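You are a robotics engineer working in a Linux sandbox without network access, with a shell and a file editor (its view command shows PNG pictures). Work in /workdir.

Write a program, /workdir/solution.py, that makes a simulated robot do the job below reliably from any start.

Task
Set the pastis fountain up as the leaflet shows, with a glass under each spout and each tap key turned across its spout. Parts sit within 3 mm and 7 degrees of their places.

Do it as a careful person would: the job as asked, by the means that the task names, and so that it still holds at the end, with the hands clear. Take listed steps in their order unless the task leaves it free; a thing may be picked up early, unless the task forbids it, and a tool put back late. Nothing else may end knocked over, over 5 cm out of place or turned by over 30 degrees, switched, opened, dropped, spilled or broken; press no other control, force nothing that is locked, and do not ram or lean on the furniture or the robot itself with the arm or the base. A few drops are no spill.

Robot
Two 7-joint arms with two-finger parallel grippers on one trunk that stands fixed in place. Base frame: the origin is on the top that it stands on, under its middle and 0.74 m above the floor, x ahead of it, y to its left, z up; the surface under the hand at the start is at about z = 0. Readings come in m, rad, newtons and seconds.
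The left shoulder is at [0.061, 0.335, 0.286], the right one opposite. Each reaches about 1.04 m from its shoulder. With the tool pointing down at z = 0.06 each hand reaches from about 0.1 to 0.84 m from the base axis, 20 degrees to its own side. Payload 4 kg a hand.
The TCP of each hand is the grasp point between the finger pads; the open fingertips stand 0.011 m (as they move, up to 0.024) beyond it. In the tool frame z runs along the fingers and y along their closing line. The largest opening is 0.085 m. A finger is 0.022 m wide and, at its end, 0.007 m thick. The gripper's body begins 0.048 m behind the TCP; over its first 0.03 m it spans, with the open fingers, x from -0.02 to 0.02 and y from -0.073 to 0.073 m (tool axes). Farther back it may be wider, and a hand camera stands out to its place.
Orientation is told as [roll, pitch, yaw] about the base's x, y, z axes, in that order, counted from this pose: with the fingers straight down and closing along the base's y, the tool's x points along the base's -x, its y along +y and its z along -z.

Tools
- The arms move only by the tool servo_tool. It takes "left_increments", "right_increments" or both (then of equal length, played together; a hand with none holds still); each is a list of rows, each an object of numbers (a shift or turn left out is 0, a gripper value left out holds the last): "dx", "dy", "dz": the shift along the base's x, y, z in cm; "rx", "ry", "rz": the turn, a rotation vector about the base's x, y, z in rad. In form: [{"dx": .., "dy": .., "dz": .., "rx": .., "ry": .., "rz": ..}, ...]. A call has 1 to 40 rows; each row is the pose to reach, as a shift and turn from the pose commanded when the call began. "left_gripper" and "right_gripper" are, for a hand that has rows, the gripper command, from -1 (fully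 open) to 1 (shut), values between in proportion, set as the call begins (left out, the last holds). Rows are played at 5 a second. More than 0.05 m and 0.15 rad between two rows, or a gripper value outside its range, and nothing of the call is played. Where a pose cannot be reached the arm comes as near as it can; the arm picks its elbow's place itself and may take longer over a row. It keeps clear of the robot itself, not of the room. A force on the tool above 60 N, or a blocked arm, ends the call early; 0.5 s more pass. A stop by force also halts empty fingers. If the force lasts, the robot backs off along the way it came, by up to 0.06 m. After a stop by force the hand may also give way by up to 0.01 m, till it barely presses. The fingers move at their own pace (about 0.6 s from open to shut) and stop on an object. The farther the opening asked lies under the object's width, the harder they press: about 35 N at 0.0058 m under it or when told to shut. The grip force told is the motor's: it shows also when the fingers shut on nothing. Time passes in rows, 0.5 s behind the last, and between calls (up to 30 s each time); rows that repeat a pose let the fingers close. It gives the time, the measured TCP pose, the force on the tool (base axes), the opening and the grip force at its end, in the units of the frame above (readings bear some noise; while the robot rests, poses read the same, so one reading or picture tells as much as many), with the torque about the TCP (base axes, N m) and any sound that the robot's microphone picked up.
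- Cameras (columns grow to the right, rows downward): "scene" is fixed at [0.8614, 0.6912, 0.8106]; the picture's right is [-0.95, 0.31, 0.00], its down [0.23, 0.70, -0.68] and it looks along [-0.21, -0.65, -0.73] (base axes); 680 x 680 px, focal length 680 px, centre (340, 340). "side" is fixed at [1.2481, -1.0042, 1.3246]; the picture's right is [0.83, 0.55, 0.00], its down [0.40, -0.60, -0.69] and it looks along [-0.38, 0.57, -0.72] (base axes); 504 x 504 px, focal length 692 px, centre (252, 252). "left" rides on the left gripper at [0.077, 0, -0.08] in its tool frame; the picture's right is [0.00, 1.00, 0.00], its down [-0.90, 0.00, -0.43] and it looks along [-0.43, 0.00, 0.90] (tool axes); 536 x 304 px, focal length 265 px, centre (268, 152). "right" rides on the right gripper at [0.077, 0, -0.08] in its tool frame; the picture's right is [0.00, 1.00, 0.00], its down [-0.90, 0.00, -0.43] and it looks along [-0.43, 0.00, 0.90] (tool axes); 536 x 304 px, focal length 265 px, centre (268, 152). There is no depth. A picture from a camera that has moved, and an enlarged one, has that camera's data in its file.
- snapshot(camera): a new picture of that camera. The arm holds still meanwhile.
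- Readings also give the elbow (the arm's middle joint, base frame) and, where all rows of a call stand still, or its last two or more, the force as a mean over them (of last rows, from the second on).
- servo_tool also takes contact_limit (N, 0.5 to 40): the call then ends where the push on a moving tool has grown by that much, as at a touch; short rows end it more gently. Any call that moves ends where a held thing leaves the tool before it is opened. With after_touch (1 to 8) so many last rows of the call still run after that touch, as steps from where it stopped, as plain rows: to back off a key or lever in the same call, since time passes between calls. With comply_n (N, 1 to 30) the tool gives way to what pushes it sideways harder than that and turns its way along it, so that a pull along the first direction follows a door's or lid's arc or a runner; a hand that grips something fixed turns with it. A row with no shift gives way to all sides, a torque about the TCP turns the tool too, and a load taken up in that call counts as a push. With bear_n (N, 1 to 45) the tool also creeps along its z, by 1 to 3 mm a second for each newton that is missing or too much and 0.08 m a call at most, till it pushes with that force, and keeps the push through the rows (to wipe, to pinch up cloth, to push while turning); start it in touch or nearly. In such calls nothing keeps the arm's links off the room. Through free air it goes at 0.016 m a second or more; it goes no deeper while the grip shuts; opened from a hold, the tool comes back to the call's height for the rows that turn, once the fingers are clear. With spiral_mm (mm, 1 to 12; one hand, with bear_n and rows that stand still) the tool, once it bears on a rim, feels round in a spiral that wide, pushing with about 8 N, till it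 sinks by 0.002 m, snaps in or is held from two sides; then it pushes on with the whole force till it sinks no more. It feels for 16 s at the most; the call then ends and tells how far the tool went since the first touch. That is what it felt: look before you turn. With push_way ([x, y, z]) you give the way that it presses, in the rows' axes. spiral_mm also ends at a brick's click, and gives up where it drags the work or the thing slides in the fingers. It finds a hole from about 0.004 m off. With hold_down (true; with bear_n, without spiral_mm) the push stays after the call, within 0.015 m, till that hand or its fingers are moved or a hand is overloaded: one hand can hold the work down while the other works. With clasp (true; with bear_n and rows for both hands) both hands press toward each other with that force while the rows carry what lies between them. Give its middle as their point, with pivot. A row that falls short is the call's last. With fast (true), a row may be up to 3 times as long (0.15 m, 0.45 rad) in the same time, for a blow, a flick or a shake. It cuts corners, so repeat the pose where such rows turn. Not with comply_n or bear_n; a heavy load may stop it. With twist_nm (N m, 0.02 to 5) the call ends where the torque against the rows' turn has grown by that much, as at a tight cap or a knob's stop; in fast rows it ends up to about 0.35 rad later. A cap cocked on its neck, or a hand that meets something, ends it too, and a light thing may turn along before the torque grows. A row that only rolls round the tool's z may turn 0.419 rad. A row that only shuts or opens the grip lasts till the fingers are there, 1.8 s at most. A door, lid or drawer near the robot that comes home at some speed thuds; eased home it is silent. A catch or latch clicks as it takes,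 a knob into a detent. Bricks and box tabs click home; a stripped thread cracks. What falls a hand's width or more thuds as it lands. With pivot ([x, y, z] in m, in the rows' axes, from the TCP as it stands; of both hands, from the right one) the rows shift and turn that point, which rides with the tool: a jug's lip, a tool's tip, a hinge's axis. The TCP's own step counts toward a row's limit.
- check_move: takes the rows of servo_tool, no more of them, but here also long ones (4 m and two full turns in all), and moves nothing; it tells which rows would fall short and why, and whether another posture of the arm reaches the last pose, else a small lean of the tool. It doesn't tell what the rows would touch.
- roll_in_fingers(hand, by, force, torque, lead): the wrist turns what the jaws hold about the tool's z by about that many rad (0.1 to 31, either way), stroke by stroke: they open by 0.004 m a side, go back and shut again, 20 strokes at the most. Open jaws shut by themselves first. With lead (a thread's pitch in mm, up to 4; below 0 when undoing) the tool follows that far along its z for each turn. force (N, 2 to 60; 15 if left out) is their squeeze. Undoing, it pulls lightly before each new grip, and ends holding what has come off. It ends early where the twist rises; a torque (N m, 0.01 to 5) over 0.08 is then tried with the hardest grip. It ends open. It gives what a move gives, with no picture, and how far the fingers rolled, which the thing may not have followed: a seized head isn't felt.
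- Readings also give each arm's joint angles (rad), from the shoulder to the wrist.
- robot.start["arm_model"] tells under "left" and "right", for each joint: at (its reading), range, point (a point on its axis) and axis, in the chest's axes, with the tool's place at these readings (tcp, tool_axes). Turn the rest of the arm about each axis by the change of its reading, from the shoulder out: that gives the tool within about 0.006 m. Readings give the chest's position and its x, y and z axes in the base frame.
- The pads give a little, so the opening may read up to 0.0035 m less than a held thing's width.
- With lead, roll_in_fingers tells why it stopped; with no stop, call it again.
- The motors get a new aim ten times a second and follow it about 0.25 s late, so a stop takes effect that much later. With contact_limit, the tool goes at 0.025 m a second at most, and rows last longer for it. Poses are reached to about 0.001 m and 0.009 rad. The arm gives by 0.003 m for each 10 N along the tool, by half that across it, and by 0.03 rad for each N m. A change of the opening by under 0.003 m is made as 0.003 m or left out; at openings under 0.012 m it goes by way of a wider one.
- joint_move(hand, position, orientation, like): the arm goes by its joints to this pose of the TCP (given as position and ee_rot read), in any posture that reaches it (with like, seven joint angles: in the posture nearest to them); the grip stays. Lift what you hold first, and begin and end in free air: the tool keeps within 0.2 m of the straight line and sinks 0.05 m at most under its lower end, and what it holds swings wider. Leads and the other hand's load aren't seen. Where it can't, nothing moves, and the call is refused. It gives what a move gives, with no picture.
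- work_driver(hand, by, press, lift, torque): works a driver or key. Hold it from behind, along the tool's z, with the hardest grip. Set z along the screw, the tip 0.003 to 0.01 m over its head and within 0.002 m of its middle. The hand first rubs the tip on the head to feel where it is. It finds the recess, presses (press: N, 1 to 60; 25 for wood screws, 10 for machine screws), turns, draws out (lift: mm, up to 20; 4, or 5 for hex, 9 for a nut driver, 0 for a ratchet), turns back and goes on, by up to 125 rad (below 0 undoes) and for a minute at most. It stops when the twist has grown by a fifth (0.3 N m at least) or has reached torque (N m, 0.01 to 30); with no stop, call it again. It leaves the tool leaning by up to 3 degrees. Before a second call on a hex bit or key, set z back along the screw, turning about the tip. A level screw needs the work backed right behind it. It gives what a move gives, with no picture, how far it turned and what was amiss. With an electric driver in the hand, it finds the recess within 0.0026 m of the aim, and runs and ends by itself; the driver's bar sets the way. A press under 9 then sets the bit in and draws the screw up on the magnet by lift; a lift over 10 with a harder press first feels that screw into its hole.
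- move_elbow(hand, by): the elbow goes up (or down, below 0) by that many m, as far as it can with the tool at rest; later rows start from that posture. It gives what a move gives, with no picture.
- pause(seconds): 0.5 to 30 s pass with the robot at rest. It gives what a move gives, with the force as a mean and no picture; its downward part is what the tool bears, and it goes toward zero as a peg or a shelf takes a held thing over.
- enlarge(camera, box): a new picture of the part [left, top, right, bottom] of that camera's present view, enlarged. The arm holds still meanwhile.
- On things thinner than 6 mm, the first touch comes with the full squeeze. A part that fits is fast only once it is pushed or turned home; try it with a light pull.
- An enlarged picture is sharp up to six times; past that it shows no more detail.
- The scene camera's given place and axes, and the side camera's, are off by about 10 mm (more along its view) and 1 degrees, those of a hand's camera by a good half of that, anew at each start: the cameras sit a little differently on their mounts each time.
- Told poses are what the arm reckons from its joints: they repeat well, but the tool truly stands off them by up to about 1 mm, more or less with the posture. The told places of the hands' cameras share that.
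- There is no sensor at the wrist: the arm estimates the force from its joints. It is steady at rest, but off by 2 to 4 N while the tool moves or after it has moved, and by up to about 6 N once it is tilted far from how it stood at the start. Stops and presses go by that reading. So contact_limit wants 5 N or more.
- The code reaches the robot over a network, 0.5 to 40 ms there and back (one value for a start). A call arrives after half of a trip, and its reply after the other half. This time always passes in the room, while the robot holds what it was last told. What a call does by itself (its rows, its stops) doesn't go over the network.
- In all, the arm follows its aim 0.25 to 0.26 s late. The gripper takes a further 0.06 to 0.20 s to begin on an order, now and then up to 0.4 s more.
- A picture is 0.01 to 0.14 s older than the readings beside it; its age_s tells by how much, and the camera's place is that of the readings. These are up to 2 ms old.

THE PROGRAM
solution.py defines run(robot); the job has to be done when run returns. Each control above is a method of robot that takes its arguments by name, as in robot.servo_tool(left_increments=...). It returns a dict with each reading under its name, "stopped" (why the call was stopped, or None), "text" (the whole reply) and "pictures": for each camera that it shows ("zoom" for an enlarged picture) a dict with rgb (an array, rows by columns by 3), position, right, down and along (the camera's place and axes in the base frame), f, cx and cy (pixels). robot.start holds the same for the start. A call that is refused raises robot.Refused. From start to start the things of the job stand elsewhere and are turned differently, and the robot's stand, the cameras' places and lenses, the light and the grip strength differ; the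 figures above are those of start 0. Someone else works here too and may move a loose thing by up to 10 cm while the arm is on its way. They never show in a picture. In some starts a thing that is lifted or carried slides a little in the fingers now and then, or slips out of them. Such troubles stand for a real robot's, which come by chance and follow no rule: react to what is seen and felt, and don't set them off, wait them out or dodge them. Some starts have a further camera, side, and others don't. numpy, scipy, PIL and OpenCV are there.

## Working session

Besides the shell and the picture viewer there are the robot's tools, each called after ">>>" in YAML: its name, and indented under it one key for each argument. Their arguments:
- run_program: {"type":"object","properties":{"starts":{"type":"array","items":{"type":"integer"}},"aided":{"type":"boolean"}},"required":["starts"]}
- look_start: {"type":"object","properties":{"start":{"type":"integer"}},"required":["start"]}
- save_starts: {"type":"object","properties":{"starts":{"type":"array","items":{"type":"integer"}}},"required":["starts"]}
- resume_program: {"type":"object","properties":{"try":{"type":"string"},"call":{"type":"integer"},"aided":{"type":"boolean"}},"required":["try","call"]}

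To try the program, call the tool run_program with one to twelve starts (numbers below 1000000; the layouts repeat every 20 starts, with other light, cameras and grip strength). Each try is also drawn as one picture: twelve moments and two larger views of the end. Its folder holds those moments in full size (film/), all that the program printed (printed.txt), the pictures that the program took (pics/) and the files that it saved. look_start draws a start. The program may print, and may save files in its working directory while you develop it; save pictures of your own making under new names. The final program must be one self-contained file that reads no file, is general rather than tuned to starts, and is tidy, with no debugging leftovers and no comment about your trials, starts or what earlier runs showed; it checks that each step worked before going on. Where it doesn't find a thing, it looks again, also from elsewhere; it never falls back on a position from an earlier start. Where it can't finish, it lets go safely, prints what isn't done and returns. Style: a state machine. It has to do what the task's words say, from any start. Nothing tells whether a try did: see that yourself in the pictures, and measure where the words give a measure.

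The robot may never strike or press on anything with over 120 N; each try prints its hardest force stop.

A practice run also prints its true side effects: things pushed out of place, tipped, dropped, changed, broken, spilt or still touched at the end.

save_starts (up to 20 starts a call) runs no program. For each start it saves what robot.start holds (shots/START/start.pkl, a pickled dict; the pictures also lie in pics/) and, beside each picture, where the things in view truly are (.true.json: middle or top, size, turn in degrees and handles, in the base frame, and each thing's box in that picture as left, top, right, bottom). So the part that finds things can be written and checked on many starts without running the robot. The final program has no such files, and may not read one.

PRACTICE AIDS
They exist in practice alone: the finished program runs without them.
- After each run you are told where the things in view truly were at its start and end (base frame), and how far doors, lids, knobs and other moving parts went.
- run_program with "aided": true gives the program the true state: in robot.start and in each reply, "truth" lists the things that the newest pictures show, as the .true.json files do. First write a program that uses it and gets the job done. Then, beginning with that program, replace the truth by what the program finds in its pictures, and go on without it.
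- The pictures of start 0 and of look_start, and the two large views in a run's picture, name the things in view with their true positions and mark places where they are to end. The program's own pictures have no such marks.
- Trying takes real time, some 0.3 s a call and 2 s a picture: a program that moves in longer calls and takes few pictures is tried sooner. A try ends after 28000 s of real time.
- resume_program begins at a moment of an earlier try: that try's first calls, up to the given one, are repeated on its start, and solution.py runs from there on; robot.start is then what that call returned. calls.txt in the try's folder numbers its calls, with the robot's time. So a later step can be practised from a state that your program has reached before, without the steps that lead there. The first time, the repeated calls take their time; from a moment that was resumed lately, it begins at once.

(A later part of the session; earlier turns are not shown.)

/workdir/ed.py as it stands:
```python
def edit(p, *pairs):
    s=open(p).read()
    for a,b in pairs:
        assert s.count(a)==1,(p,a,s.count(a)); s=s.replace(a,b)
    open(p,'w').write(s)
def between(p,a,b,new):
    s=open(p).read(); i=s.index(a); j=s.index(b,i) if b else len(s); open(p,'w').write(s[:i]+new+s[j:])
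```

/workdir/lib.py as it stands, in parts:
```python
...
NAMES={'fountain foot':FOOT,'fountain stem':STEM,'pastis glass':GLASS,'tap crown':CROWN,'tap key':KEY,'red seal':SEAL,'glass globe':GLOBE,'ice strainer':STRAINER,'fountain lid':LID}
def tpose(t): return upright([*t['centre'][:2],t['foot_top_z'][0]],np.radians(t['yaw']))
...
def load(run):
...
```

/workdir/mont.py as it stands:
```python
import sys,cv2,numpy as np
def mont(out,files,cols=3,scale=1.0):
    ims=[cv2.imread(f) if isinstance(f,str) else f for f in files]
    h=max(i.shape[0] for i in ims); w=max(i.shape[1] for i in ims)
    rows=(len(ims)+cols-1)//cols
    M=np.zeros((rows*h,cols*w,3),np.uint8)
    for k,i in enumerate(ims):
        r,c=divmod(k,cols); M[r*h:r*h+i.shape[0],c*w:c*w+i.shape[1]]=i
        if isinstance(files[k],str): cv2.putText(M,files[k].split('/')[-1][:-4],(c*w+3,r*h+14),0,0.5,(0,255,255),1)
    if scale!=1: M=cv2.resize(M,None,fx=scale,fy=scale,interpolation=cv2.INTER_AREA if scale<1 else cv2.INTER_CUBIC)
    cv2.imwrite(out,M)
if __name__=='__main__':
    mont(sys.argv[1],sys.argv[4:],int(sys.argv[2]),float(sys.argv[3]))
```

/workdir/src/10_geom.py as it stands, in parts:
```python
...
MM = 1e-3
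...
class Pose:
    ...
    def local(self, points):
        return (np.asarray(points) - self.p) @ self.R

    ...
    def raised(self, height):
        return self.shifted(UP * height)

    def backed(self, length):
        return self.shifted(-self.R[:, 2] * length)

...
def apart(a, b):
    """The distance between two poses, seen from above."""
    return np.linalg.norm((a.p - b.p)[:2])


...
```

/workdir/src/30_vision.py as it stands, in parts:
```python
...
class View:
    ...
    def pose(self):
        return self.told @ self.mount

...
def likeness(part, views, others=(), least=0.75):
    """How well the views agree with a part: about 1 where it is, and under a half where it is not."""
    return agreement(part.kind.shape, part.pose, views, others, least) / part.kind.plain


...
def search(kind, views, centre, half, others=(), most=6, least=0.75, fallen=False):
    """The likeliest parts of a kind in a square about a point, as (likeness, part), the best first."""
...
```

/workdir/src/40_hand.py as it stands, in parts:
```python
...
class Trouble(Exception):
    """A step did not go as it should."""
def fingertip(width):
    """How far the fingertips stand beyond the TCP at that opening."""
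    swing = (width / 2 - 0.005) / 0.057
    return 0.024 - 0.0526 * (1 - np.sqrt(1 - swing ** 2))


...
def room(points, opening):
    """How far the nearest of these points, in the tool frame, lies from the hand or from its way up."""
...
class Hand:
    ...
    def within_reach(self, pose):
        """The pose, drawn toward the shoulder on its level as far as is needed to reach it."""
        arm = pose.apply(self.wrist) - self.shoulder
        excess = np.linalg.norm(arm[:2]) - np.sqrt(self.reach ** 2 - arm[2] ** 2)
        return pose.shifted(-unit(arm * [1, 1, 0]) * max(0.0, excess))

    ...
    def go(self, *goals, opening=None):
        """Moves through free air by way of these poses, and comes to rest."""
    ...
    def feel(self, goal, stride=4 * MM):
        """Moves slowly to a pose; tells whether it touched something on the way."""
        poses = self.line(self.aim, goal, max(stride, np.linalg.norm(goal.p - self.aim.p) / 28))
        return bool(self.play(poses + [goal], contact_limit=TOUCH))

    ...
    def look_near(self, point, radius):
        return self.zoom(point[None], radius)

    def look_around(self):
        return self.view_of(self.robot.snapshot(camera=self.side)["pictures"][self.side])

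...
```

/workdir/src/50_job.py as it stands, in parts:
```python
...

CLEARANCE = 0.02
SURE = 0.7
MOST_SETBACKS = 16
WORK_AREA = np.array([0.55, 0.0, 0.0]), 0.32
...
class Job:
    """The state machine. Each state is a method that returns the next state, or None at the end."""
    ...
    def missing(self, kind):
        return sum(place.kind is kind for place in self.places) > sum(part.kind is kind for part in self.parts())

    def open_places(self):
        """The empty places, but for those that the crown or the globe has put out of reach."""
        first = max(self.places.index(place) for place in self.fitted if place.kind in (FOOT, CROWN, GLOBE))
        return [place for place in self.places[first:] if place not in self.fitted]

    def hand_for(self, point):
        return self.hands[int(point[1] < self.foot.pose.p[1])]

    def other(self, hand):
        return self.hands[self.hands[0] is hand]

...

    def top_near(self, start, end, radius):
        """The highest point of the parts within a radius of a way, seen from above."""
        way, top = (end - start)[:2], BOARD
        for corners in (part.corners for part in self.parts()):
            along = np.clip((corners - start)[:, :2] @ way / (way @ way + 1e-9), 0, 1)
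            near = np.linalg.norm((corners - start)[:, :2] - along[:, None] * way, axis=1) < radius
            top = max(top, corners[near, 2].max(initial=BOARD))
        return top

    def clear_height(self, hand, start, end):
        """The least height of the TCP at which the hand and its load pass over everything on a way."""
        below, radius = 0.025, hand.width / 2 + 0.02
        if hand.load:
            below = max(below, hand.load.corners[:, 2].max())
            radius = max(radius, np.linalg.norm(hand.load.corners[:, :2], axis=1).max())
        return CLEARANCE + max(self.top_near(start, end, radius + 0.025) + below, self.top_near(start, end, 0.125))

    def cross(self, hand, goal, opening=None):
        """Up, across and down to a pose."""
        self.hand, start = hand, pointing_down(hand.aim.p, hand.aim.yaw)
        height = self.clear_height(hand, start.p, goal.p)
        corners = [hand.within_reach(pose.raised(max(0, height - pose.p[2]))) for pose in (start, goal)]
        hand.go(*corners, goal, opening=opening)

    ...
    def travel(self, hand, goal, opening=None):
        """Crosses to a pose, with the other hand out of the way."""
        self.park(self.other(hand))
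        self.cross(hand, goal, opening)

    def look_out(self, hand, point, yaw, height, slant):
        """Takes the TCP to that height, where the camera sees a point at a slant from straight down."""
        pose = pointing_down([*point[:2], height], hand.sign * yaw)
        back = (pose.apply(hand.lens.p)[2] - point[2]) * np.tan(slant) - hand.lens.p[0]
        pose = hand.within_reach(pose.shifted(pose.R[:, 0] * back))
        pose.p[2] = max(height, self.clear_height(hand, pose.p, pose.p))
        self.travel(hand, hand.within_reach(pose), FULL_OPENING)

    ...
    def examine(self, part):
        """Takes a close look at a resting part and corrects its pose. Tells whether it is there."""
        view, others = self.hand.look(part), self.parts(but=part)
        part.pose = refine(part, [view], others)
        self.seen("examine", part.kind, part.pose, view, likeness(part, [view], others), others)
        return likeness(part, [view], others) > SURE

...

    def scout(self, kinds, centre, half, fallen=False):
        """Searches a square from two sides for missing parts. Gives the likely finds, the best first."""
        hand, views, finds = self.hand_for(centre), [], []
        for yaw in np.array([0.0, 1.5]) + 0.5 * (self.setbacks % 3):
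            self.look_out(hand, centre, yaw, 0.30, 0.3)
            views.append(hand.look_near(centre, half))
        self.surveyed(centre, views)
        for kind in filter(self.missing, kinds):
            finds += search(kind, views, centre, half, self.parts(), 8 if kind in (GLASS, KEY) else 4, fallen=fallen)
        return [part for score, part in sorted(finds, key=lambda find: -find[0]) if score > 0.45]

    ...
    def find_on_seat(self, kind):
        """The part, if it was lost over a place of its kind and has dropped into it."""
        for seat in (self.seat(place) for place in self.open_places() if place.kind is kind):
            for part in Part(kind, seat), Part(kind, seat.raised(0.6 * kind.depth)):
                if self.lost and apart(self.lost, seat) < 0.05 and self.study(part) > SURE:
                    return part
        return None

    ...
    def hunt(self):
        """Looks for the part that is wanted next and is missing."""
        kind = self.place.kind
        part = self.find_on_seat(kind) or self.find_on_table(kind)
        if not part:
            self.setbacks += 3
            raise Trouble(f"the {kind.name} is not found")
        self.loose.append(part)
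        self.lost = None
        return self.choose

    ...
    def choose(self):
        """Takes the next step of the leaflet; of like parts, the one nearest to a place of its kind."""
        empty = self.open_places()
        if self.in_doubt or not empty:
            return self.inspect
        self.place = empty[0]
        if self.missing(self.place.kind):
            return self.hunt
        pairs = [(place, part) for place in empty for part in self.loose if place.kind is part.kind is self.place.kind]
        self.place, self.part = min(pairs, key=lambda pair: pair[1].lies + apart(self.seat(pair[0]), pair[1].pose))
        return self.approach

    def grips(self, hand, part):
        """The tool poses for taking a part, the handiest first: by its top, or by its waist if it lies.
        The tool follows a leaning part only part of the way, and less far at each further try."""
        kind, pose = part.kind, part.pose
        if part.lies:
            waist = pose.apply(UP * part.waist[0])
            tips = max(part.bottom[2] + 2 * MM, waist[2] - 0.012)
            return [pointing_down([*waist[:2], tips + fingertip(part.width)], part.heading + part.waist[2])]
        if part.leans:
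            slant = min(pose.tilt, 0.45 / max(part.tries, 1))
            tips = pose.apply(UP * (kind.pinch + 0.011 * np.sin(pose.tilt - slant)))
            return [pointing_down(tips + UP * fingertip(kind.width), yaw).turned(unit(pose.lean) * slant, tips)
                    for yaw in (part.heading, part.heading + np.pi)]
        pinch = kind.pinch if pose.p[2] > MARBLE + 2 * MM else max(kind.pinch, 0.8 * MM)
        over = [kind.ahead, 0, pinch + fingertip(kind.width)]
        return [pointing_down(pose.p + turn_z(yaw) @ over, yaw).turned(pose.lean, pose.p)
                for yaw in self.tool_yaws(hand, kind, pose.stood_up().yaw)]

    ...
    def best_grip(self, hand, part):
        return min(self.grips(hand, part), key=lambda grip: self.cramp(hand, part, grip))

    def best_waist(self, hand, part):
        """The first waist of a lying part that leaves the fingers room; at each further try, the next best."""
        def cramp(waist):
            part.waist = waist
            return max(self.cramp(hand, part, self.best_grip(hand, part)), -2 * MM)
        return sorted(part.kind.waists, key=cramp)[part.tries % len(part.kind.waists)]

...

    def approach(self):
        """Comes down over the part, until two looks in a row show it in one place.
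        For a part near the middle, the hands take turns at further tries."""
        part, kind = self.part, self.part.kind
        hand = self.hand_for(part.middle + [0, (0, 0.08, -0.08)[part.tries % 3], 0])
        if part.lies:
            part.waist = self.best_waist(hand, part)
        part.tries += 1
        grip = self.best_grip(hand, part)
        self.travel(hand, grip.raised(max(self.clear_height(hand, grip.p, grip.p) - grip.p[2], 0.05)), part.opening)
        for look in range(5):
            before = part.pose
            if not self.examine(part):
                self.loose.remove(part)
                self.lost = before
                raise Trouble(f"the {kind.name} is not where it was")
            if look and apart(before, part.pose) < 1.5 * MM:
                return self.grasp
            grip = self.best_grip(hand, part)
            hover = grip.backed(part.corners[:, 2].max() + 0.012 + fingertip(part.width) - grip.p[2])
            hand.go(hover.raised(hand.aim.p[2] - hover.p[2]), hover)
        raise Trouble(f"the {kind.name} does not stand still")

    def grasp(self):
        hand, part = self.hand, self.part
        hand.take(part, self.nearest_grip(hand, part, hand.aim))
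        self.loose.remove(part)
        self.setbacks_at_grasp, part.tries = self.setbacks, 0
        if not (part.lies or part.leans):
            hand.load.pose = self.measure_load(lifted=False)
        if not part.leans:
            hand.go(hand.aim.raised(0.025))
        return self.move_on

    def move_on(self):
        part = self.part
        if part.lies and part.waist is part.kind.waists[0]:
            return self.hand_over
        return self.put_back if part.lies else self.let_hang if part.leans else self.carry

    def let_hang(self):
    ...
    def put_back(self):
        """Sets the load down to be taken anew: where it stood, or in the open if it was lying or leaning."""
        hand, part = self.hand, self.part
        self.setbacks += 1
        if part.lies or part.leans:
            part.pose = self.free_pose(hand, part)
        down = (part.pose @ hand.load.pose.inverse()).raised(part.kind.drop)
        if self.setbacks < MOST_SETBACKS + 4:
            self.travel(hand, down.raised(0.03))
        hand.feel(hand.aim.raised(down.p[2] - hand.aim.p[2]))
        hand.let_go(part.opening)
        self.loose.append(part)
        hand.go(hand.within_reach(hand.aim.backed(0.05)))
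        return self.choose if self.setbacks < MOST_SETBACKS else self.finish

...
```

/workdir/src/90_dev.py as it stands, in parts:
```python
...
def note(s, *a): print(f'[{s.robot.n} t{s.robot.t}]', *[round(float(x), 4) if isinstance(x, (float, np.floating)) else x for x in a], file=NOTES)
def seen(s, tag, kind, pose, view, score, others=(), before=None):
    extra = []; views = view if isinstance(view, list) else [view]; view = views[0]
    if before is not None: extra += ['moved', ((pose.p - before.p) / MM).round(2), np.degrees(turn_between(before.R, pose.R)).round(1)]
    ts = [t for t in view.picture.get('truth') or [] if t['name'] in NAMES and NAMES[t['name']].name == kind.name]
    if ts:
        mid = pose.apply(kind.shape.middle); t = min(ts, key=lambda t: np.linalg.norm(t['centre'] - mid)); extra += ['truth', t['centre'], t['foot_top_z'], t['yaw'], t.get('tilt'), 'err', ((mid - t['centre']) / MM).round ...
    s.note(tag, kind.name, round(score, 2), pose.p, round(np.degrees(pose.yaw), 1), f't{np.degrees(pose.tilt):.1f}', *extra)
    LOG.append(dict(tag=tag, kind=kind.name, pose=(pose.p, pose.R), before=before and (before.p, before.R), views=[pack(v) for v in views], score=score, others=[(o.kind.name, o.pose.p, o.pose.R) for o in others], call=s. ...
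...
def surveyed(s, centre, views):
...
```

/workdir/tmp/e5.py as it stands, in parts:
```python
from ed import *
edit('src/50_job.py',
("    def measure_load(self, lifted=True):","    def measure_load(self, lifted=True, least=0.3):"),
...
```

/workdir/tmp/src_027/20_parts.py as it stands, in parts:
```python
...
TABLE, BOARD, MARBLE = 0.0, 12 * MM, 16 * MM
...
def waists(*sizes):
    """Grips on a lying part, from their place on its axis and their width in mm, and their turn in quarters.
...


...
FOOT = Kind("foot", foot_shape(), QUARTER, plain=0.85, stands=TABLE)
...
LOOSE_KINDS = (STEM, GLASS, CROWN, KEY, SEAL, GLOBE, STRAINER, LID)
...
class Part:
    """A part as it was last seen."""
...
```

```bash
cd /workdir; cat src/30_vision.py; cat runs/036_start101/printed.txt
```

```text
# ---------------------------------------------------------------- seeing

class View:
    """A picture, the place of its camera, and the pixels that the hand's own load and fingers cover."""

    def __init__(self, picture, mount=None):
        axes = np.c_[picture["right"], picture["down"], picture["along"]]
        self.told = Pose(picture["position"], Rotation.from_matrix(axes).as_matrix())
        self.mount = mount or Pose()
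        self.focal, self.centre = picture["f"], np.array([picture["cx"], picture["cy"]])
        self.image = cv2.GaussianBlur(picture["rgb"].astype(np.float32), (0, 0), 0.6)
        self.free = np.zeros(self.image.shape[:2], np.uint8)
        self.free[3:-3, 3:-3] = 1
        self.grains = {}

    @property
    def pose(self):
        return self.told @ self.mount

    def project(self, points):
        q = self.pose.local(points)
        return self.centre + self.focal * q[..., :2] / np.maximum(q[..., 2:], 0.005)

    def scale(self, point):
        """Pixels for each m, at that point."""
        return self.focal / max(self.pose.local(point)[2], 0.02)

    def covered(self, outlines, margin=0.5 * MM):
        """The same view, less the pixels behind each of these sets of points."""
        view = copy.copy(self)
        view.free = self.free.copy()
        for points in outlines:
            hull = cv2.convexHull(np.round(self.project(points)).astype(np.int32))
            cv2.fillConvexPoly(view.free, hull, 0)
            cv2.polylines(view.free, [hull], True, 0, max(3, round(2 * margin * self.scale(points.mean(0)))))
        return view

    def cells(self, pixels):
        rows, cols = self.free.shape
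        return np.clip(pixels[..., 1], 0, rows - 1).astype(int), np.clip(pixels[..., 0], 0, cols - 1).astype(int)

    def shows(self, points):
        return self.free[self.cells(self.project(points))] > 0

    def normals(self, points, tangents):
        along = unit(self.project(points + tangents * 1e-4) - self.project(points))
        return np.c_[-along[:, 1], along[:, 0]]

    def edges_of(self, shape, pose, others=()):
        """The edge points of a shape that should show in this view, and their normals in the picture."""
        eye = self.pose.p
        points, tangents = shape.seen_from(pose.local(eye))
        points, tangents = pose.apply(points), tangents @ pose.R.T
        keep = self.shows(points)
        for other in others:
            keep[keep] = ~other.kind.shape.hides(other.pose.local(points[keep]), other.pose.local(eye))
        return points[keep], self.normals(points[keep], tangents[keep])

    def grain(self, blur):
        """For each pixel a complex number: its angle is twice that of the edge there, its size (0 to 1)
        tells how plain that edge is."""
        blur = round(float(np.clip(blur, 0.7, 6.0)), 1)
        if blur not in self.grains:
            gx, gy = (cv2.Sobel(self.image, cv2.CV_32F, dx, 1 - dx, scale=1 / 8) for dx in (1, 0))
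            xx, yy, xy = (cv2.GaussianBlur(g.sum(-1), (0, 0), blur) for g in (gx * gx, gy * gy, gx * gy))
            self.grains[blur] = (xx - yy + 2j * xy) / (xx + yy + 3 * np.percentile(xx + yy, 30) + 4)
        return self.grains[blur]

    def edge_offsets(self, points, normals, window):
        """How many pixels along its normal the picture's edge lies from each point, and a weight for each."""
        steps = np.arange(-window - 1.5, window + 1.51, 0.5)
        sideways = np.array([-1.5, 0, 1.5])[:, None] * (normals[:, None, None, ::-1] * [1, -1])
        probes = self.project(points)[:, None, None] + steps[:, None, None] * normals[:, None, None] + sideways
        probes = (probes - 0.5).astype(np.float32).reshape(len(points), -1, 2)
        strips = cv2.remap(self.image, probes, None, cv2.INTER_LINEAR, borderMode=cv2.BORDER_REPLICATE)
        strips = strips.reshape(len(points), len(steps), 3, 3).mean(2)
        slope = np.linalg.norm(strips[:, 2:] - strips[:, :-2], axis=-1)
        before, here, after, steps = slope[:, :-2], slope[:, 1:-1], slope[:, 2:], steps[2:-2]
        merit = here * ((here >= before) & (here > after)) * np.exp(-0.5 * (steps / (0.6 * window)) ** 2)
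        best = np.arange(len(points)), merit.argmax(1)
        a, b, c = before[best], here[best], after[best]
        offsets = steps[best[1]] + 0.25 * (a - c) / np.minimum(a - 2 * b + c, -1e-6)
        return np.where(merit[best] > 2, offsets, 0), np.where(merit[best] > 2, b / (b + 12), 0)


def scan(shape, pose, shifts, views, blur, others=(), samples=160, least=0.75):
    """For each shift of the pose: how well (-1 to 1) the shape's edges run along edges in the views.
    It counts against a pose if less than the least share of its edges shows."""
    total, count = np.zeros(len(shifts)), np.zeros(len(shifts))
    for view in views:
        eye = view.pose.p
        points, tangents = shape.seen_from(pose.local(eye), samples)
        points, tangents = pose.apply(points), tangents @ pose.R.T
        open_to_view = np.ones(len(points), bool)
        for other in others:
            open_to_view &= ~other.kind.shape.hides(other.pose.local(points), other.pose.local(eye))
        across = np.conj(view.normals(points, tangents) @ [1, 1j]) ** 2
        cells = view.cells(view.project(points + shifts[:, None]))
        seen = view.free[cells] * open_to_view
        grain = view.grain(blur * view.scale(pose.apply(shape.middle)))
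        total += ((grain[cells] * across).real * seen).mean(1)
        count += seen.mean(1)
    return total / np.maximum(count, least * len(views))


def agreement(shape, pose, views, others=(), least=0.75):
    return scan(shape, pose, np.zeros((1, 3)), views, 0.0, others, 800, least)[0]


def sweep(shape, poses, shifts, views, blur, others=(), least=0.75):
    """Of these poses, each with each of the shifts, the one that agrees best with the views."""
    scores = np.array([scan(shape, pose, shifts, views, blur, others, 400, least) for pose in poses])
    which, shift = np.unravel_index(scores.argmax(), scores.shape)
    return poses[which].shifted(shifts[shift])


def fit(shape, pose, views, slack, reach=3 * MM, others=(), axes=np.eye(3)):
    """The pose that lays the shape's edges on those of the views, which are sought within a reach.
    slack is the likely error of the given pose: three shifts along the axes and three turns about them."""
    prior, frame = pose, np.kron(np.eye(2), axes)
    stiffness = frame @ np.diag(np.asarray(slack, float) ** -2) @ frame.T
    for window in reach * np.array([1, 0.7, 0.4, 0.25, 0.15]):
        rows, gaps, weights, widths = [], [], [], []
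        for view in views:
            points, normals = view.edges_of(shape, pose, others)
            if len(points):
                pixels = max(2.0, window * view.scale(pose.apply(shape.middle)))
                offsets, strengths = view.edge_offsets(points, normals, pixels)
                q = view.pose.local(points)
                push = view.focal / q[:, 2:] * np.c_[normals, -(normals * q[:, :2]).sum(1) / q[:, 2]] @ view.pose.R.T
                rows.append(np.c_[push, np.cross(points - pose.p, push)])
                gaps.append(offsets)
                weights.append(strengths)
                widths.append(np.full(len(points), pixels / 4))
        if not rows:
            break
        rows, gaps, weights, widths = (np.concatenate(column) for column in (rows, gaps, weights, widths))
        drift = np.r_[pose.p - prior.p, turn_between(prior.R, pose.R)]
        step = np.zeros(6)
        for _ in range(10):
            trust = 0.2 * weights / (1 + ((rows @ step - gaps) / widths) ** 2)
            step = np.linalg.solve(rows.T @ (trust[:, None] * rows) + stiffness,
                                   rows.T @ (trust * gaps) - stiffness @ drift)
        pose = Pose(pose.p + step[:3], turn(step[3:]) @ pose.R)
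    return pose


def solve_mount(views, poses):
    """The mount that makes the poses of the foot in these views one upright pose on the table;
    that pose; and how far the worst view is still off it."""
    seen = [view.pose.inverse() @ pose for view, pose in zip(views, poses)]

    def unpack(x):
        return Pose(x[:3], turn(x[3:6])), upright([x[6], x[7], TABLE], x[8])

    def misfit(x):
        mount, foot = unpack(x)
        errors = [x[:3] / (6 * MM), x[3:6] / 0.012]
        for view, relative in zip(views, seen):
            pose = view.told @ mount @ relative
            errors += [(pose.p - foot.p) / (0.4 * MM), turn_between(foot.R, pose.R) / 0.002]
        return np.concatenate(errors)

    first = np.r_[np.zeros(6), poses[0].p[:2], poses[0].yaw]
    mount, foot = unpack(least_squares(misfit, first, x_scale=MM, loss="soft_l1", f_scale=2).x)
    return mount, foot, max(apart(view.told @ mount @ relative, foot) for view, relative in zip(views, seen))


def grid(half, step):
    line = np.arange(-half + step / 2, half, step)
    return np.array([(x, y, 0) for x in line for y in line])


def standing(shift, yaw=0.2, height=0.1 * MM):
    """The slack of a part that stands upright."""
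    return np.array([shift, shift, height, 1e-4, 1e-4, yaw])


def has_colour(part, views):
    """Whether the part has its colour in most of the views that show it."""
    if not part.kind.colour:
        return True
    test, points = part.kind.colour[0], part.pose.apply(part.kind.colour[1])
    votes = [test(*np.median(view.image[view.cells(view.project(points[shown]))], axis=0))
             for view in views for shown in [view.shows(points)] if shown.any()]
    return 2 * sum(votes) >= len(votes)


def likeness(part, views, others=(), least=0.75):
    """How well the views agree with a part: about 1 where it is, and under a half where it is not."""
    return agreement(part.kind.shape, part.pose, views, others, least) / part.kind.plain


def refine(part, views, others=(), least=0.75):
    """The exact pose of a part that rests on something, from a pose that is some mm off."""
    kind, shape = part.kind, part.kind.shape
    turns = kind.period or part.lies
    yaws = np.arange(-3, 4) * 1.5 * MM / shape.radius if turns else [0.0]
    poses = [part.pose.turned(UP * yaw, part.middle) for yaw in yaws]
    pose = sweep(shape, poses, grid(8 * MM, 0.5 * MM), views, 0.4 * MM, others, least)
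    if kind is STEM:
        poses = [pose.turned(pose.R[:, 2] * yaw, pose.p) for yaw in np.arange(0, QUARTER, 0.05)]
        pose = sweep(Shape(shape.bodies[1]), poses, np.zeros((1, 3)), views, 0.0)
    return fit(shape, pose, views, standing(2 * MM, 0.05 if turns else 1e-4), 1.5 * MM, others)


def held_key_poses(pose, view, tool, lifted):
    """The poses that agree with the near end of a held key's wing, where brass gives way to black.
    Little else of the key shows. Once lifted, it may have slid down the pads and pitched."""
    wing = (pose.apply(KEY.shape.bodies[1].corners) - view.pose.p) @ tool.R
    x, _, z = wing[np.argmax(wing[:, 0] / wing[:, 2])]
    gaps, found = np.arange(12, -16, -0.08) * MM, []
    for aside in wing[:, 1].mean() + np.linspace(-1.5, 1.5, 7) * MM:
        line = view.pose.p + (np.outer(gaps, [1, 0, 0]) + [x, aside, z]) @ tool.R.T
        colours = ndimage.gaussian_filter1d(view.image[view.cells(view.project(line))], 2, axis=0)
        change = np.linalg.norm(np.gradient(np.sqrt(colours), axis=0), axis=1)
        brass = np.flatnonzero(0.8 * colours[:, 0] - colours[:, 2] > 18).max(initial=0)
        found.append(gaps[np.argmax(change * (np.abs(gaps - gaps[brass]) < 0.5 * MM))])
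    gap = np.median(found)
    if not lifted or gap < 0:
        return [pose.shifted(tool.R[:, 0] * gap)]
    down = -gap * z / (x + gap)
    slid, pitches = pose.shifted(tool.R[:, 2] * down), np.linspace(-1, 1, 11) * min(0.07, 0.02 * down / MM)
    return [slid.turned(tool.R[:, 1] * pitch, slid.apply(UP * 30 * MM)) for pitch in pitches]


def refine_held(part, view, tool, lifted):
    """The likeness and the pose of a part that may have slid and turned between the fingers of a tool."""
    kind = part.kind

    def best_of(poses, shifts, blur, slack):
        pose = sweep(kind.shape, poses, np.array(shifts) * MM @ tool.R.T, [view], blur, (), 0.3)
        slack = [*np.multiply(slack, MM), 0.02, 0.02, 0.02 if kind.period else 1e-4]
        pose = fit(kind.shape, pose, [view], slack, 2 * MM, (), tool.R)
        return likeness(Part(kind, pose), [view], (), 0.3), pose

    if kind is KEY:
        shifts = box([0], np.arange(-1.5, 1.6, 0.25) if lifted else [0], [0])
        slack = (0.2, 1 if lifted else 0.02, 0.1)
        return best_of(held_key_poses(part.pose, view, tool, lifted), shifts, 0.3 * MM, slack)
    slides = box(np.arange(-10, 10, 0.7), (-1, 0, 1), np.arange(-5, 9, 0.7) if lifted else [0])
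    score, pose = best_of([part.pose], slides, 0.5 * MM, (2, 1, 2 if lifted else 0.3))
    if lifted and score < 1:
        angles = np.linspace(-0.09, 0.09, 7)
        turns = box([0], angles, angles) if kind is CROWN else box(angles, angles, [0])
        poses = [part.pose.turned(tool.R @ vector, part.pose.apply(UP * kind.pinch)) for vector in turns]
        score, pose = max((score, pose), best_of(poses, slides[::2], 0.7 * MM, (2, 1, 2)), key=lambda find: find[0])
    return score, pose


def refine_fallen(part, views, others):
    """The pose of a part that may lean or lie on anything, from views of two sides."""
    kind, shape, steps = part.kind, part.kind.shape, np.arange(-7, 8) * MM
    guesses = [sweep(shape, [part.pose], np.array(box(steps, steps, steps)), views, 0.8 * MM, others)]
    angles, steps = np.arange(-2, 3) * 3 * MM / max(shape.radius, shape.height / 2), steps[3:12:2]
    for _ in range(3):
        pose, turns = guesses[-1], box(angles, angles, angles if kind.period else [0])
        poses = [pose.turned(pose.R @ vector, pose.apply(shape.middle)) for vector in turns]
        guesses.append(sweep(shape, poses, np.array(box(steps, steps, steps)), views, 0.8 * MM, others))
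    finds = []
    for pose in guesses[0], guesses[-1]:
        for reach in (4 * MM, 2 * MM):
            pose = fit(shape, pose, views, [4 * MM] * 3 + [0.1] * 3, reach, others)
        surface = min((TABLE, BOARD, MARBLE, kind.stands), key=lambda height: abs(height - pose.p[2]))
        if pose.tilt < 0.05 and abs(pose.p[2] - surface) < 2 * MM:
            pose = upright([*pose.apply(shape.middle)[:2], surface], pose.yaw)
        finds.append(Part(kind, refine(Part(kind, pose), views, others)))
    return max(finds, key=lambda find: likeness(find, views, others) - 0.2 * find.pose.tilt).pose


def resting_poses(kind, fallen, step):
    """The poses in which a part may be found, with its middle over the origin."""
    shape, poses = kind.shape, []
    for tilt in (0.0, *kind.tilts) if fallen else (0.0,):
        pose = Pose(R=turn([tilt, 0, 0]))
        pose.p -= [*pose.apply(shape.middle)[:2], pose.apply(shape.corners)[:, 2].min()]
        lever = max(shape.radius if kind.period else 0, np.sin(tilt) * shape.height / 2, MM)
        yaws = np.arange(0, 2 * np.pi if tilt else kind.period or 0.1, np.clip(2.5 * step / lever, 0.1, 0.4))
        heights = {TABLE, BOARD, MARBLE, BOARD if tilt else kind.stands} if fallen else {kind.stands}
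        poses += [upright(UP * height, yaw) @ pose for height in heights for yaw in yaws]
    return poses


def search(kind, views, centre, half, others=(), most=6, least=0.75, fallen=False):
    """The likeliest parts of a kind in a square about a point, as (likeness, part), the best first."""
    tile = min(half, 0.04)
    step = min(max(2.5 * MM, kind.shape.radius / 25), tile / 4)
    poses, shifts, peaks = resting_poses(kind, fallen, step), grid(tile, step), []
    side = round(np.sqrt(len(shifts)))
    for middle in grid(tile * np.ceil(half / tile), 2 * tile) + [*centre[:2], 0]:
        near = [view for view in views if view.shows(middle + grid(1.5 * tile, tile)).any()]
        if near:
            scores = np.array([scan(kind.shape, pose.shifted(middle), shifts, near, 0.6 * step, least=least)
                               for pose in poses])
            best = scores.max(0)
            for i in np.flatnonzero(best == ndimage.maximum_filter(best.reshape(side, side), 7).ravel()):
                peaks.append((best[i], Part(kind, poses[scores[:, i].argmax()].shifted(middle + shifts[i]))))
    parts = []
    for _, part in sorted(peaks, key=lambda peak: -peak[0])[:40 * most]:
        if (len(parts) < most and all(np.linalg.norm(part.middle - other.middle) > 6 * MM for other in parts)
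                and has_colour(part, views) and not any(part.overlaps(other) for other in others)):
            parts.append(part)
    slack = [5 * MM] * 3 + [0.1, 0.1, 0.2] if fallen else standing(0.01, 0.3 if kind.period else 1e-4)
    for part in parts:
        part.pose = fit(kind.shape, part.pose, views, slack, others=others)
    return sorted(((likeness(part, views, others, least), part) for part in parts), key=lambda find: -find[0])
grasp: the fingers met something beside the tap key
grasp: the fingers met something beside the tap key
grasp: the fingers met something beside the tap key
grasp: the fingers met something beside the tap key
grasp: the fingers met something beside the tap key
grasp: the fingers met something beside the tap key
grasp: the fingers met something beside the tap key
grasp: the fingers met something beside the tap key
grasp: the fingers met something beside the tap key
grasp: the fingers met something beside the tap key
grasp: the fingers met something beside the tap key
grasp: the fingers met something beside the tap key
grasp: the fingers met something beside the tap key
grasp: the fingers met something beside the tap key
grasp: the fingers met something beside the tap key
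grasp: the fingers met something beside the tap key
Not done: tap key, tap key, tap key, tap key, seal, globe, strainer, lid
```

```bash
cd /workdir; mkdir -p tmp/src_v3; cp src/*.py tmp/src_v3/; cat ed.py; cat lib.py | head -60; cat nt.sh; ls shots | tr '\n' ' '; ls shots/60 shots/60/pics; python3 - <<'E'
import json
d=json.load(open('/workdir/shots/60/pics/000_scene.true.json'))
print(type(d)); 
for t in (d if isinstance(d,list) else d.get('things',d)): print(t)
E
```

```text
def edit(p, *pairs):
    s=open(p).read()
    for a,b in pairs:
        assert s.count(a)==1,(p,a,s.count(a)); s=s.replace(a,b)
    open(p,'w').write(s)
def between(p,a,b,new):
    s=open(p).read(); i=s.index(a); j=s.index(b,i) if b else len(s); open(p,'w').write(s[:i]+new+s[j:])
import glob,pickle,time
for _f in sorted(glob.glob('/workdir/src/[1-5]*.py')): exec(compile(open(_f).read(),_f,'exec'))
from mont import mont
np.set_printoptions(precision=4,suppress=True,linewidth=200)
NAMES={'fountain foot':FOOT,'fountain stem':STEM,'pastis glass':GLASS,'tap crown':CROWN,'tap key':KEY,'red seal':SEAL,'glass globe':GLOBE,'ice strainer':STRAINER,'fountain lid':LID}
def tpose(t): return upright([*t['centre'][:2],t['foot_top_z'][0]],np.radians(t['yaw']))
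def draw(v,sh,ps,scale=2,im=None,col=(0,255,0),others=()):
    if im is None:
        im=np.clip(v.image[...,::-1],0,255); im=(im*(0.6+0.4*v.free[...,None])).astype(np.uint8)
        im=cv2.resize(im,None,fx=scale,fy=scale,interpolation=cv2.INTER_CUBIC)
    X,_=v.edges_of(sh,ps,others)
    for u in v.project(X)*scale-0.5:
        if np.abs(u).max()<1e4: cv2.circle(im,tuple(np.round(u*16).astype(int)),12,col,-1,cv2.LINE_AA,4)
    return im
import json,os
KINDS={k.name:k for k in NAMES.values()}
def unpack(d):
    p=dict(d['picture']); p['rgb']=cv2.imdecode(p['rgb'],1); v=View(p,Pose(*d['mount'])); v.free=cv2.imdecode(d['free'],0); v.picture=p; return v
def load(run):
    d=glob.glob(f'/workdir/runs/{run.rstrip("/")}')[0]; L=pickle.load(open(d+'/log.pkl','rb'))
    for l in L:
        l['views']=[unpack(v) for v in l['views']]
        for k in ('pose','before','foot'):
            if l.get(k): l[k]=Pose(*l[k])
        if 'kind' in l: l['kind']=KINDS[l['kind']]
        l['others']=[Part(KINDS[n],Pose(p,R)) for n,p,R in l.get('others',[])]
    return L
def pics(run):
    out=[]
    for f in sorted(glob.glob(f'/workdir/runs/{run}*/pics/*_zoom.png')):
        j=json.load(open(f[:-3]+'json')); j['rgb']=cv2.imread(f)[...,::-1].copy(); out.append(j)
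    return out
#!/bin/bash
# nt.sh RUN FROM TO : compact notes
awk -v a=$2 -v b=$3 '{n=substr($1,2)+0; if(n>=a&&n<=b) print}' /workdir/runs/$1/notes.txt | sed -E 's/ t[0-9.]+\]/]/; s/ +/ /g; s/\[ /[/g; s/ \]/]/g; s/truth (\[[^]]*\]) \[[^]]*\]/T\1/'
0 1 10 11 12 13 14 15 16 17 18 19 2 3 4 5 53 6 60 61 62 63 64 65 66 67 68 69 7 70 71 72 73 74 75 76 77 78 79 8 80 81 82 83 84 85 86 87 88 89 9 90 91 92 93 94 95 96 97 98 shots/60:
pics
start.pkl

shots/60/pics:
000_left.json
000_left.png
000_left.true.json
000_right.json
000_right.png
000_right.true.json
000_scene.json
000_scene.png
000_scene.true.json
000_side.json
000_side.png
000_side.true.json
<class 'dict'>
{'name': 'fountain foot', 'centre': [0.583, 0.046, 0.021], 'size': [0.228, 0.228, 0.042], 'yaw': 81.0, 'tilt': 0, 'foot_top_z': [0.0, 0.042], 'box': [326, 308, 457, 419]}
{'name': 'fountain stem', 'centre': [0.698, -0.144, 0.063], 'size': [0.044, 0.044, 0.102], 'yaw': 90.0, 'tilt': 0, 'foot_top_z': [0.012, 0.114], 'box': [270, 273, 294, 323]}
{'name': 'pastis glass', 'centre': [0.507, 0.435, 0.049], 'size': [0.052, 0.052, 0.074], 'yaw': 86.0, 'tilt': 0, 'foot_top_z': [0.012, 0.086], 'box': [570, 486, 619, 536]}
{'name': 'pastis glass', 'centre': [0.698, -0.322, 0.049], 'size': [0.052, 0.052, 0.074], 'yaw': 90.0, 'tilt': 0, 'foot_top_z': [0.012, 0.086], 'box': [222, 218, 251, 261]}
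{'name': 'pastis glass', 'centre': [0.698, -0.232, 0.049], 'size': [0.052, 0.052, 0.074], 'yaw': 90.0, 'tilt': 0, 'foot_top_z': [0.012, 0.086], 'box': [243, 246, 271, 290]}
{'name': 'pastis glass', 'centre': [0.596, 0.429, 0.049], 'size': [0.052, 0.052, 0.074], 'yaw': 86.0, 'tilt': 0, 'foot_top_z': [0.012, 0.086], 'box': [520, 515, 567, 565]}
{'name': 'tap crown', 'centre': [0.555, -0.182, 0.035], 'size': [0.123, 0.123, 0.046], 'yaw': 90.0, 'tilt': 0, 'foot_top_z': [0.012, 0.058], 'box': [297, 238, 380, 301]}
{'name': 'tap key', 'centre': [0.716, 0.425, 0.033], 'size': [0.026, 0.016, 0.037], 'yaw': 86.0, 'tilt': 0, 'foot_top_z': [0.014, 0.051], 'box': [461, 578, 476, 599]}
{'name': 'tap key', 'centre': [0.615, -0.317, 0.033], 'size': [0.026, 0.016, 0.037], 'yaw': 90.0, 'tilt': 0, 'foot_top_z': [0.014, 0.051], 'box': [274, 224, 282, 237]}
{'name': 'tap key', 'centre': [0.555, -0.317, 0.033], 'size': [0.026, 0.016, 0.037], 'yaw': 90.0, 'tilt': 0, 'foot_top_z': [0.014, 0.051], 'box': [300, 213, 308, 227]}
{'name': 'tap key', 'centre': [0.682, 0.367, 0.033], 'size': [0.026, 0.016, 0.037], 'yaw': 86.0, 'tilt': 0, 'foot_top_z': [0.014, 0.051], 'box': [455, 529, 469, 548]}
{'name': 'red seal', 'centre': [0.485, -0.307, 0.025], 'size': [0.042, 0.04, 0.005], 'yaw': 90.0, 'tilt': 0, 'foot_top_z': [0.022, 0.027], 'box': [326, 209, 346, 225]}
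{'name': 'glass globe', 'centre': [0.522, 0.299, 0.067], 'size': [0.11, 0.11, 0.11], 'yaw': 86.0, 'tilt': 0, 'foot_top_z': [0.012, 0.122], 'box': [484, 403, 560, 475]}
{'name': 'ice strainer', 'centre': [0.631, 0.256, 0.033], 'size': [0.057, 0.057, 0.041], 'yaw': 86.0, 'tilt': 0, 'foot_top_z': [0.012, 0.053], 'box': [424, 439, 462, 480]}
{'name': 'fountain lid', 'centre': [0.712, 0.294, 0.03], 'size': [0.058, 0.058, 0.035], 'yaw': 86.0, 'tilt': 0, 'foot_top_z': [0.012, 0.047], 'box': [393, 492, 433, 531]}
{'name': 'fountain leaflet', 'centre': [0.302, -0.111, 0.133], 'size': [0.42, 0.193, 0.265], 'yaw': 91.0, 'tilt': 0, 'foot_top_z': [0.0, 0.265], 'box': [367, 73, 603, 339]}
```

```bash
cd /workdir; cat > tmp/rooms.py <<'E'
from lib import *
class R: pass
out=[]
for s in range(60,80):
    st=pickle.load(open(f'shots/{s}/start.pkl','rb')); r=R(); r.start=st
    j=Job(r)
    ts={}
    for cam in ('scene','side','left','right'):
        f=f'shots/{s}/pics/000_{cam}.true.json'
        if os.path.exists(f):
            for t in json.load(open(f))['things']:
                if t['name'] in NAMES: ts[(t['name'],tuple(t['centre']))]=t
    parts=[Part(NAMES[t['name']],tpose(t)) for t in ts.values()]
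    j.fitted[j.places[0]]=[p for p in parts if p.kind is FOOT][0]
    j.loose=[p for p in parts if p.kind is not FOOT]
    line=[]
    for kind in LOOSE_KINDS:
        ps=[p for p in j.loose if p.kind is kind]; worst=1
        for p in ps:
            h=j.hand_for(p.middle); g=j.best_grip(h,p)
            rs=[(room(g.local(o.corners),p.opening),o.kind.name) for o in j.loose if o is not p]
            if rs: worst=min(worst,min(rs)[0])
            high=g.raised(0.167-g.p[2])
            if apart(h.within_reach(high),high)>0: line.append('REACH')
        line.append(f'{kind.name} {worst*1000:.0f}')
        j.loose=[p for p in j.loose if p.kind is not kind]
    print(s,len(parts),line)
E
PYTHONPATH=. python3 tmp/rooms.py
```

```text
Traceback (most recent call last):
  File "/workdir/tmp/rooms.py", line 1, in <module>
    from lib import *
  File "/workdir/lib.py", line 2, in <module>
    for _f in sorted(glob.glob('/workdir/src/[1-5]*.py')): exec(compile(open(_f).read(),_f,'exec'))
                                                           ~~~~^^^^^^^^^^^^^^^^^^^^^^^^^^^^^^^^^^^^
  File "/workdir/src/10_geom.py", line 4, in <module>
    import cv2
ModuleNotFoundError: No module named 'cv2'
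```

```bash
cd /workdir; cat > tmp/edit1.py <<'E'
from ed import *
p='src/50_job.py'
edit(p,
("CLEARANCE = 0.02\n", "CLEARANCE = 0.02\nSTRAY = 0.1  # how far someone may move a loose part\n"),
('''    def top_near(self, start, end, radius):
        """The highest point of the parts within a radius of a way, seen from above."""
        way, top = (end - start)[:2], BOARD
        for corners in (part.corners for part in self.parts()):
            along = np.clip((corners - start)[:, :2] @ way / (way @ way + 1e-9), 0, 1)
            near = np.linalg.norm((corners - start)[:, :2] - along[:, None] * way, axis=1) < radius
            top = max(top, corners[near, 2].max(initial=BOARD))
        return top

    def clear_height(self, hand, start, end):
        """The least height of the TCP at which the hand and its load pass over everything on a way."""
''','''    def clear_height(self, hand, start, end, stray=0.0):
        """The least height of the TCP at which the hand and its load pass over everything on a way,
        even if the loose parts are that far from where they were seen."""
        def top_within(radius):
            way, top = (end - start)[:2], BOARD
            for part in self.parts():
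                corners = part.corners
                along = np.clip((corners - start)[:, :2] @ way / (way @ way + 1e-9), 0, 1)
                off = np.linalg.norm((corners - start)[:, :2] - along[:, None] * way, axis=1)
                top = max(top, corners[off < radius + stray * (part in self.loose), 2].max(initial=BOARD))
            return top

'''),
("        return CLEARANCE + max(self.top_near(start, end, radius + 0.025) + below, self.top_near(start, end, 0.125))",
 "        return CLEARANCE + max(top_within(radius + 0.025) + below, top_within(0.125))"),
("        height = self.clear_height(hand, start.p, goal.p)\n","        height = self.clear_height(hand, start.p, goal.p, STRAY)\n"),
('''    def scout(self, kinds, centre, half, fallen=False):
        """Searches a square from two sides for missing parts. Gives the likely finds, the best first."""
        hand, views, finds = self.hand_for(centre), [], []
        for yaw in np.array([0.0, 1.5]) + 0.5 * (self.setbacks % 3):
            self.look_out(hand, centre, yaw, 0.30, 0.3)
            views.append(hand.look_near(centre, half))
        self.surveyed(centre, views)
''','''    def views_over(self, centre, half):
        """Two views of a square, from high up on two sides."""
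        hand, views = self.hand_for(centre), []
        for yaw in np.array([0.0, 1.5]) + 0.5 * (self.setbacks % 3):
            self.look_out(hand, centre, yaw, 0.30, 0.3)
            views.append(hand.look_near(centre, half))
        return views

    def follow_neighbours(self, part, views, over=0.0):
        """Notes where the loose parts about this one have gone, if the views show them moved.
        Only those count that rise over that height."""
        for near in self.loose:
            if near is not part and apart(near.pose, part.pose) < 0.18 + STRAY and near.corners[:, 2].max() > over:
                others = self.parts(but=near)
                stayed = likeness(near, views, others, 0.4)
                finds = search(near.kind, views, near.middle, STRAY + 0.02, others, 3, 0.4) if stayed < SURE else []
                self.note("follow", near.kind.name, near.pose.p, stayed, [(round(s, 2), f.pose.p) for s, f in finds[:1]])
                if finds and finds[0][0] > max(SURE, stayed + 0.3):
                    near.pose = finds[0][1].pose
        self.surveyed(part.middle, views)

    def scout(self, kinds, centre, half, fallen=False):
        """Searches a square for missing parts. Gives the likely finds, the best first."""
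        views, finds = self.views_over(centre, half), []
        self.surveyed(centre, views)
'''),
('''        for seat in (self.seat(place) for place in self.open_places() if place.kind is kind):
''','''        places = [place for place in self.open_places() if place.kind is kind and place.base in self.fitted]
        for seat in map(self.seat, places):
'''),
('''        """Looks for the part that is wanted next and is missing."""
        kind = self.place.kind
''','''        """Looks for the first part that is missing."""
        kind = next(filter(self.missing, LOOSE_KINDS))
'''),
('''        self.place = empty[0]
        if self.missing(self.place.kind):
            return self.hunt
        pairs = [(place, part) for place in empty for part in self.loose if place.kind is part.kind is self.place.kind]
''','''        if any(map(self.missing, LOOSE_KINDS)):
            return self.hunt
        pairs = [(place, part) for place in empty for part in self.loose if place.kind is part.kind is empty[0].kind]
'''),
('''        if part.lies and part.waist is part.kind.waists[0]:
            return self.hand_over
        return self.put_back if part.lies else self.let_hang if part.leans else self.carry
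''','''        if part.leans:
            return self.let_hang
        if part.kind is not self.place.kind or part.lies and part.waist is not part.kind.waists[0]:
            return self.put_back
        return self.hand_over if part.lies else self.carry
'''),
('''        """Sets the load down to be taken anew: where it stood, or in the open if it was lying or leaning."""
''','''        """Sets the load down: where it stood, or in the open if it was lying, leaning or in the way."""
'''),
("        if part.lies or part.leans:\n            part.pose = self.free_pose","        if part.lies or part.leans or part.kind is not self.place.kind:\n            part.pose = self.free_pose"),
)
between(p,'    def approach(self):','    def grasp(self):','''    def in_the_way(self, hand, part):
        """The loose parts that leave the hand no room at this one, and that can be stood elsewhere."""
        grip = self.best_grip(hand, part)
        return [other for other in self.loose if other is not part and other.kind.stands == BOARD
                and other.tries < part.tries and room(grip.local(other.corners), part.opening) < 0]

    def approach(self):
        """Goes over the part and looks at its neighbours; one that is in the way is taken first.
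        For a part near the middle, the hands take turns at further tries."""
        part = self.part
        hand = self.hand_for(part.middle + [0, (0, 0.08, -0.08)[part.tries % 3], 0])
        if part.tries:
            self.follow_neighbours(part, self.views_over(part.middle, 0.2))
        if part.lies:
            part.waist = self.best_waist(hand, part)
        part.tries += 1
        grip = self.best_grip(hand, part)
        above = grip.raised(max(self.clear_height(hand, grip.p, grip.p, STRAY) - grip.p[2], 0.05))
        self.travel(hand, hand.within_reach(above), part.opening)
        if self.clear_height(hand, grip.p, grip.p, STRAY) > grip.p[2] + 0.05:
            self.follow_neighbours(part, [hand.look_around()], grip.p[2])
        if part.tries % 2 and self.in_the_way(hand, part):
            self.part = self.in_the_way(hand, part)[0]
            self.note("in the way", self.part.kind.name)
            return self.approach
        return self.descend

    def descend(self):
        """Comes down over the part, until two looks in a row show it in one place."""
        hand, part, kind = self.hand, self.part, self.part.kind
        for look in range(5):
            before = part.pose
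            if not self.examine(part):
                self.loose.remove(part)
                self.lost = before
                raise Trouble(f"the {kind.name} is not where it was")
            if look and apart(before, part.pose) < 1.5 * MM:
                return self.grasp
            grip = self.best_grip(hand, part)
            hover = grip.backed(part.corners[:, 2].max() + 0.012 + fingertip(part.width) - grip.p[2])
            hand.go(hand.within_reach(hover.raised(hand.aim.p[2] - hover.p[2])))
            if hand.feel(hover):
                raise Trouble(f"the hand met something on its way to the {kind.name}")
        raise Trouble(f"the {kind.name} does not stand still")

''')
E
python3 tmp/edit1.py; grep -n "def apart" -A4 src/10_geom.py; grep -n "self.place\b" src/50_job.py | head -50; grep -n "class Pose" -A75 src/10_geom.py
```

```text
98:def apart(a, b):
99-    """The distance between two poses, seen from above."""
100-    return np.linalg.norm((a.p - b.p)[:2])
101-
102-
22:        self.hand, self.place, self.part, self.lost = self.hands[0], None, None, None
294:        self.place, self.part = min(pairs, key=lambda pair: pair[1].lies + apart(self.seat(pair[0]), pair[1].pose))
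393:        if part.kind is not self.place.kind or part.lies and part.waist is not part.kind.waists[0]:
453:        hand, kind = self.hand, self.place.kind
454:        seat = self.seat(self.place)
463:        hand, base = self.hand, self.fitted[self.place.base]
465:        view = hand.past_load(hand.look_near(self.seat(self.place).p + UP * self.place.kind.depth / 2, 0.05))
479:        hand, base = self.hand, self.fitted[self.place.base]
493:        hand, kind = self.hand, self.place.kind
494:        mouth = self.target(self.place).raised(kind.depth + 2 * MM)
511:        return self.hand.load_pose.p[2] - self.seat(self.place).p[2] - self.place.kind.drop
515:        hand, kind = self.hand, self.place.kind
517:        self.note("insert", (hand.load_pose.p - self.target(self.place).p) / MM)
520:            self.note("spiral", (hand.load_pose.p - self.target(self.place).p) / MM)
526:        hand, kind = self.hand, self.place.kind
527:        self.fitted[self.place] = Part(kind, self.seat(self.place))
556:        self.check(self.place, 2.8 * MM)
597:        if part.lies or part.leans or part.kind is not self.place.kind:
38:class Pose:
39-    """A rigid placement: origin p, and axes in the columns of R."""
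40-
41-    def __init__(self, p=(0, 0, 0), R=None):
42-        self.p = np.array(p, float)
43-        self.R = np.eye(3) if R is None else np.array(R, float)
44-
45-    def __matmul__(self, other):
46-        return Pose(self.apply(other.p), self.R @ other.R)
47-
48-    def apply(self, points):
49-        return np.asarray(points) @ self.R.T + self.p
50-
51-    def local(self, points):
52-        return (np.asarray(points) - self.p) @ self.R
53-
54-    def inverse(self):
55-        return Pose(-self.p @ self.R, self.R.T)
56-
57-    def shifted(self, by):
58-        return Pose(self.p + by, self.R)
59-
60-    def turned(self, vector, about):
61-        return Pose(about + turn(vector) @ (self.p - about), turn(vector) @ self.R)
62-
63-    def raised(self, height):
64-        return self.shifted(UP * height)
65-
66-    def backed(self, length):
67-        return self.shifted(-self.R[:, 2] * length)
68-
69-    @property
70-    def yaw(self):
71-        return np.arctan2(-self.R[0, 1], self.R[1, 1])
72-
73-    @property
74-    def tilt(self):
75-        return np.arccos(np.clip(self.R[2, 2], -1, 1))
76-
77-    @property
78-    def lean(self):
79-        """The shortest turn from upright to this pose."""
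80-        return unit(np.cross(UP, self.R[:, 2])) * self.tilt
81-
82-    def stood_up(self):
83-        return self.turned(-self.lean, self.p)
84-
85-
86-def upright(p, yaw=0.0):
87-    return Pose(p, turn_z(yaw))
88-
89-
90-def blend(start, end, share):
91-    return Pose(start.p + share * (end.p - start.p), turn(share * turn_between(start.R, end.R)) @ start.R)
92-
93-
94-def angle_between(a, b):
95-    return np.linalg.norm(turn_between(a.R, b.R))
96-
97-
98-def apart(a, b):
99-    """The distance between two poses, seen from above."""
100-    return np.linalg.norm((a.p - b.p)[:2])
101-
102-
103-# ---------------------------------------------------------------- shapes
104-
105-def spread(counts):
106-    """Cuts each piece into that many bits; gives each bit's piece, and its middle (0 to 1) along the piece."""
107-    piece = np.repeat(np.arange(len(counts)), counts)
108-    return piece, np.concatenate([(np.arange(n) + 0.5) / max(n, 1) for n in counts])
109-
110-
111-class Turned:
112-    """A body of revolution. The profile is (radius, height) in mm, counter-clockwise;
113-    a third entry marks a circle that shows as an edge also where it is no outline."""
```

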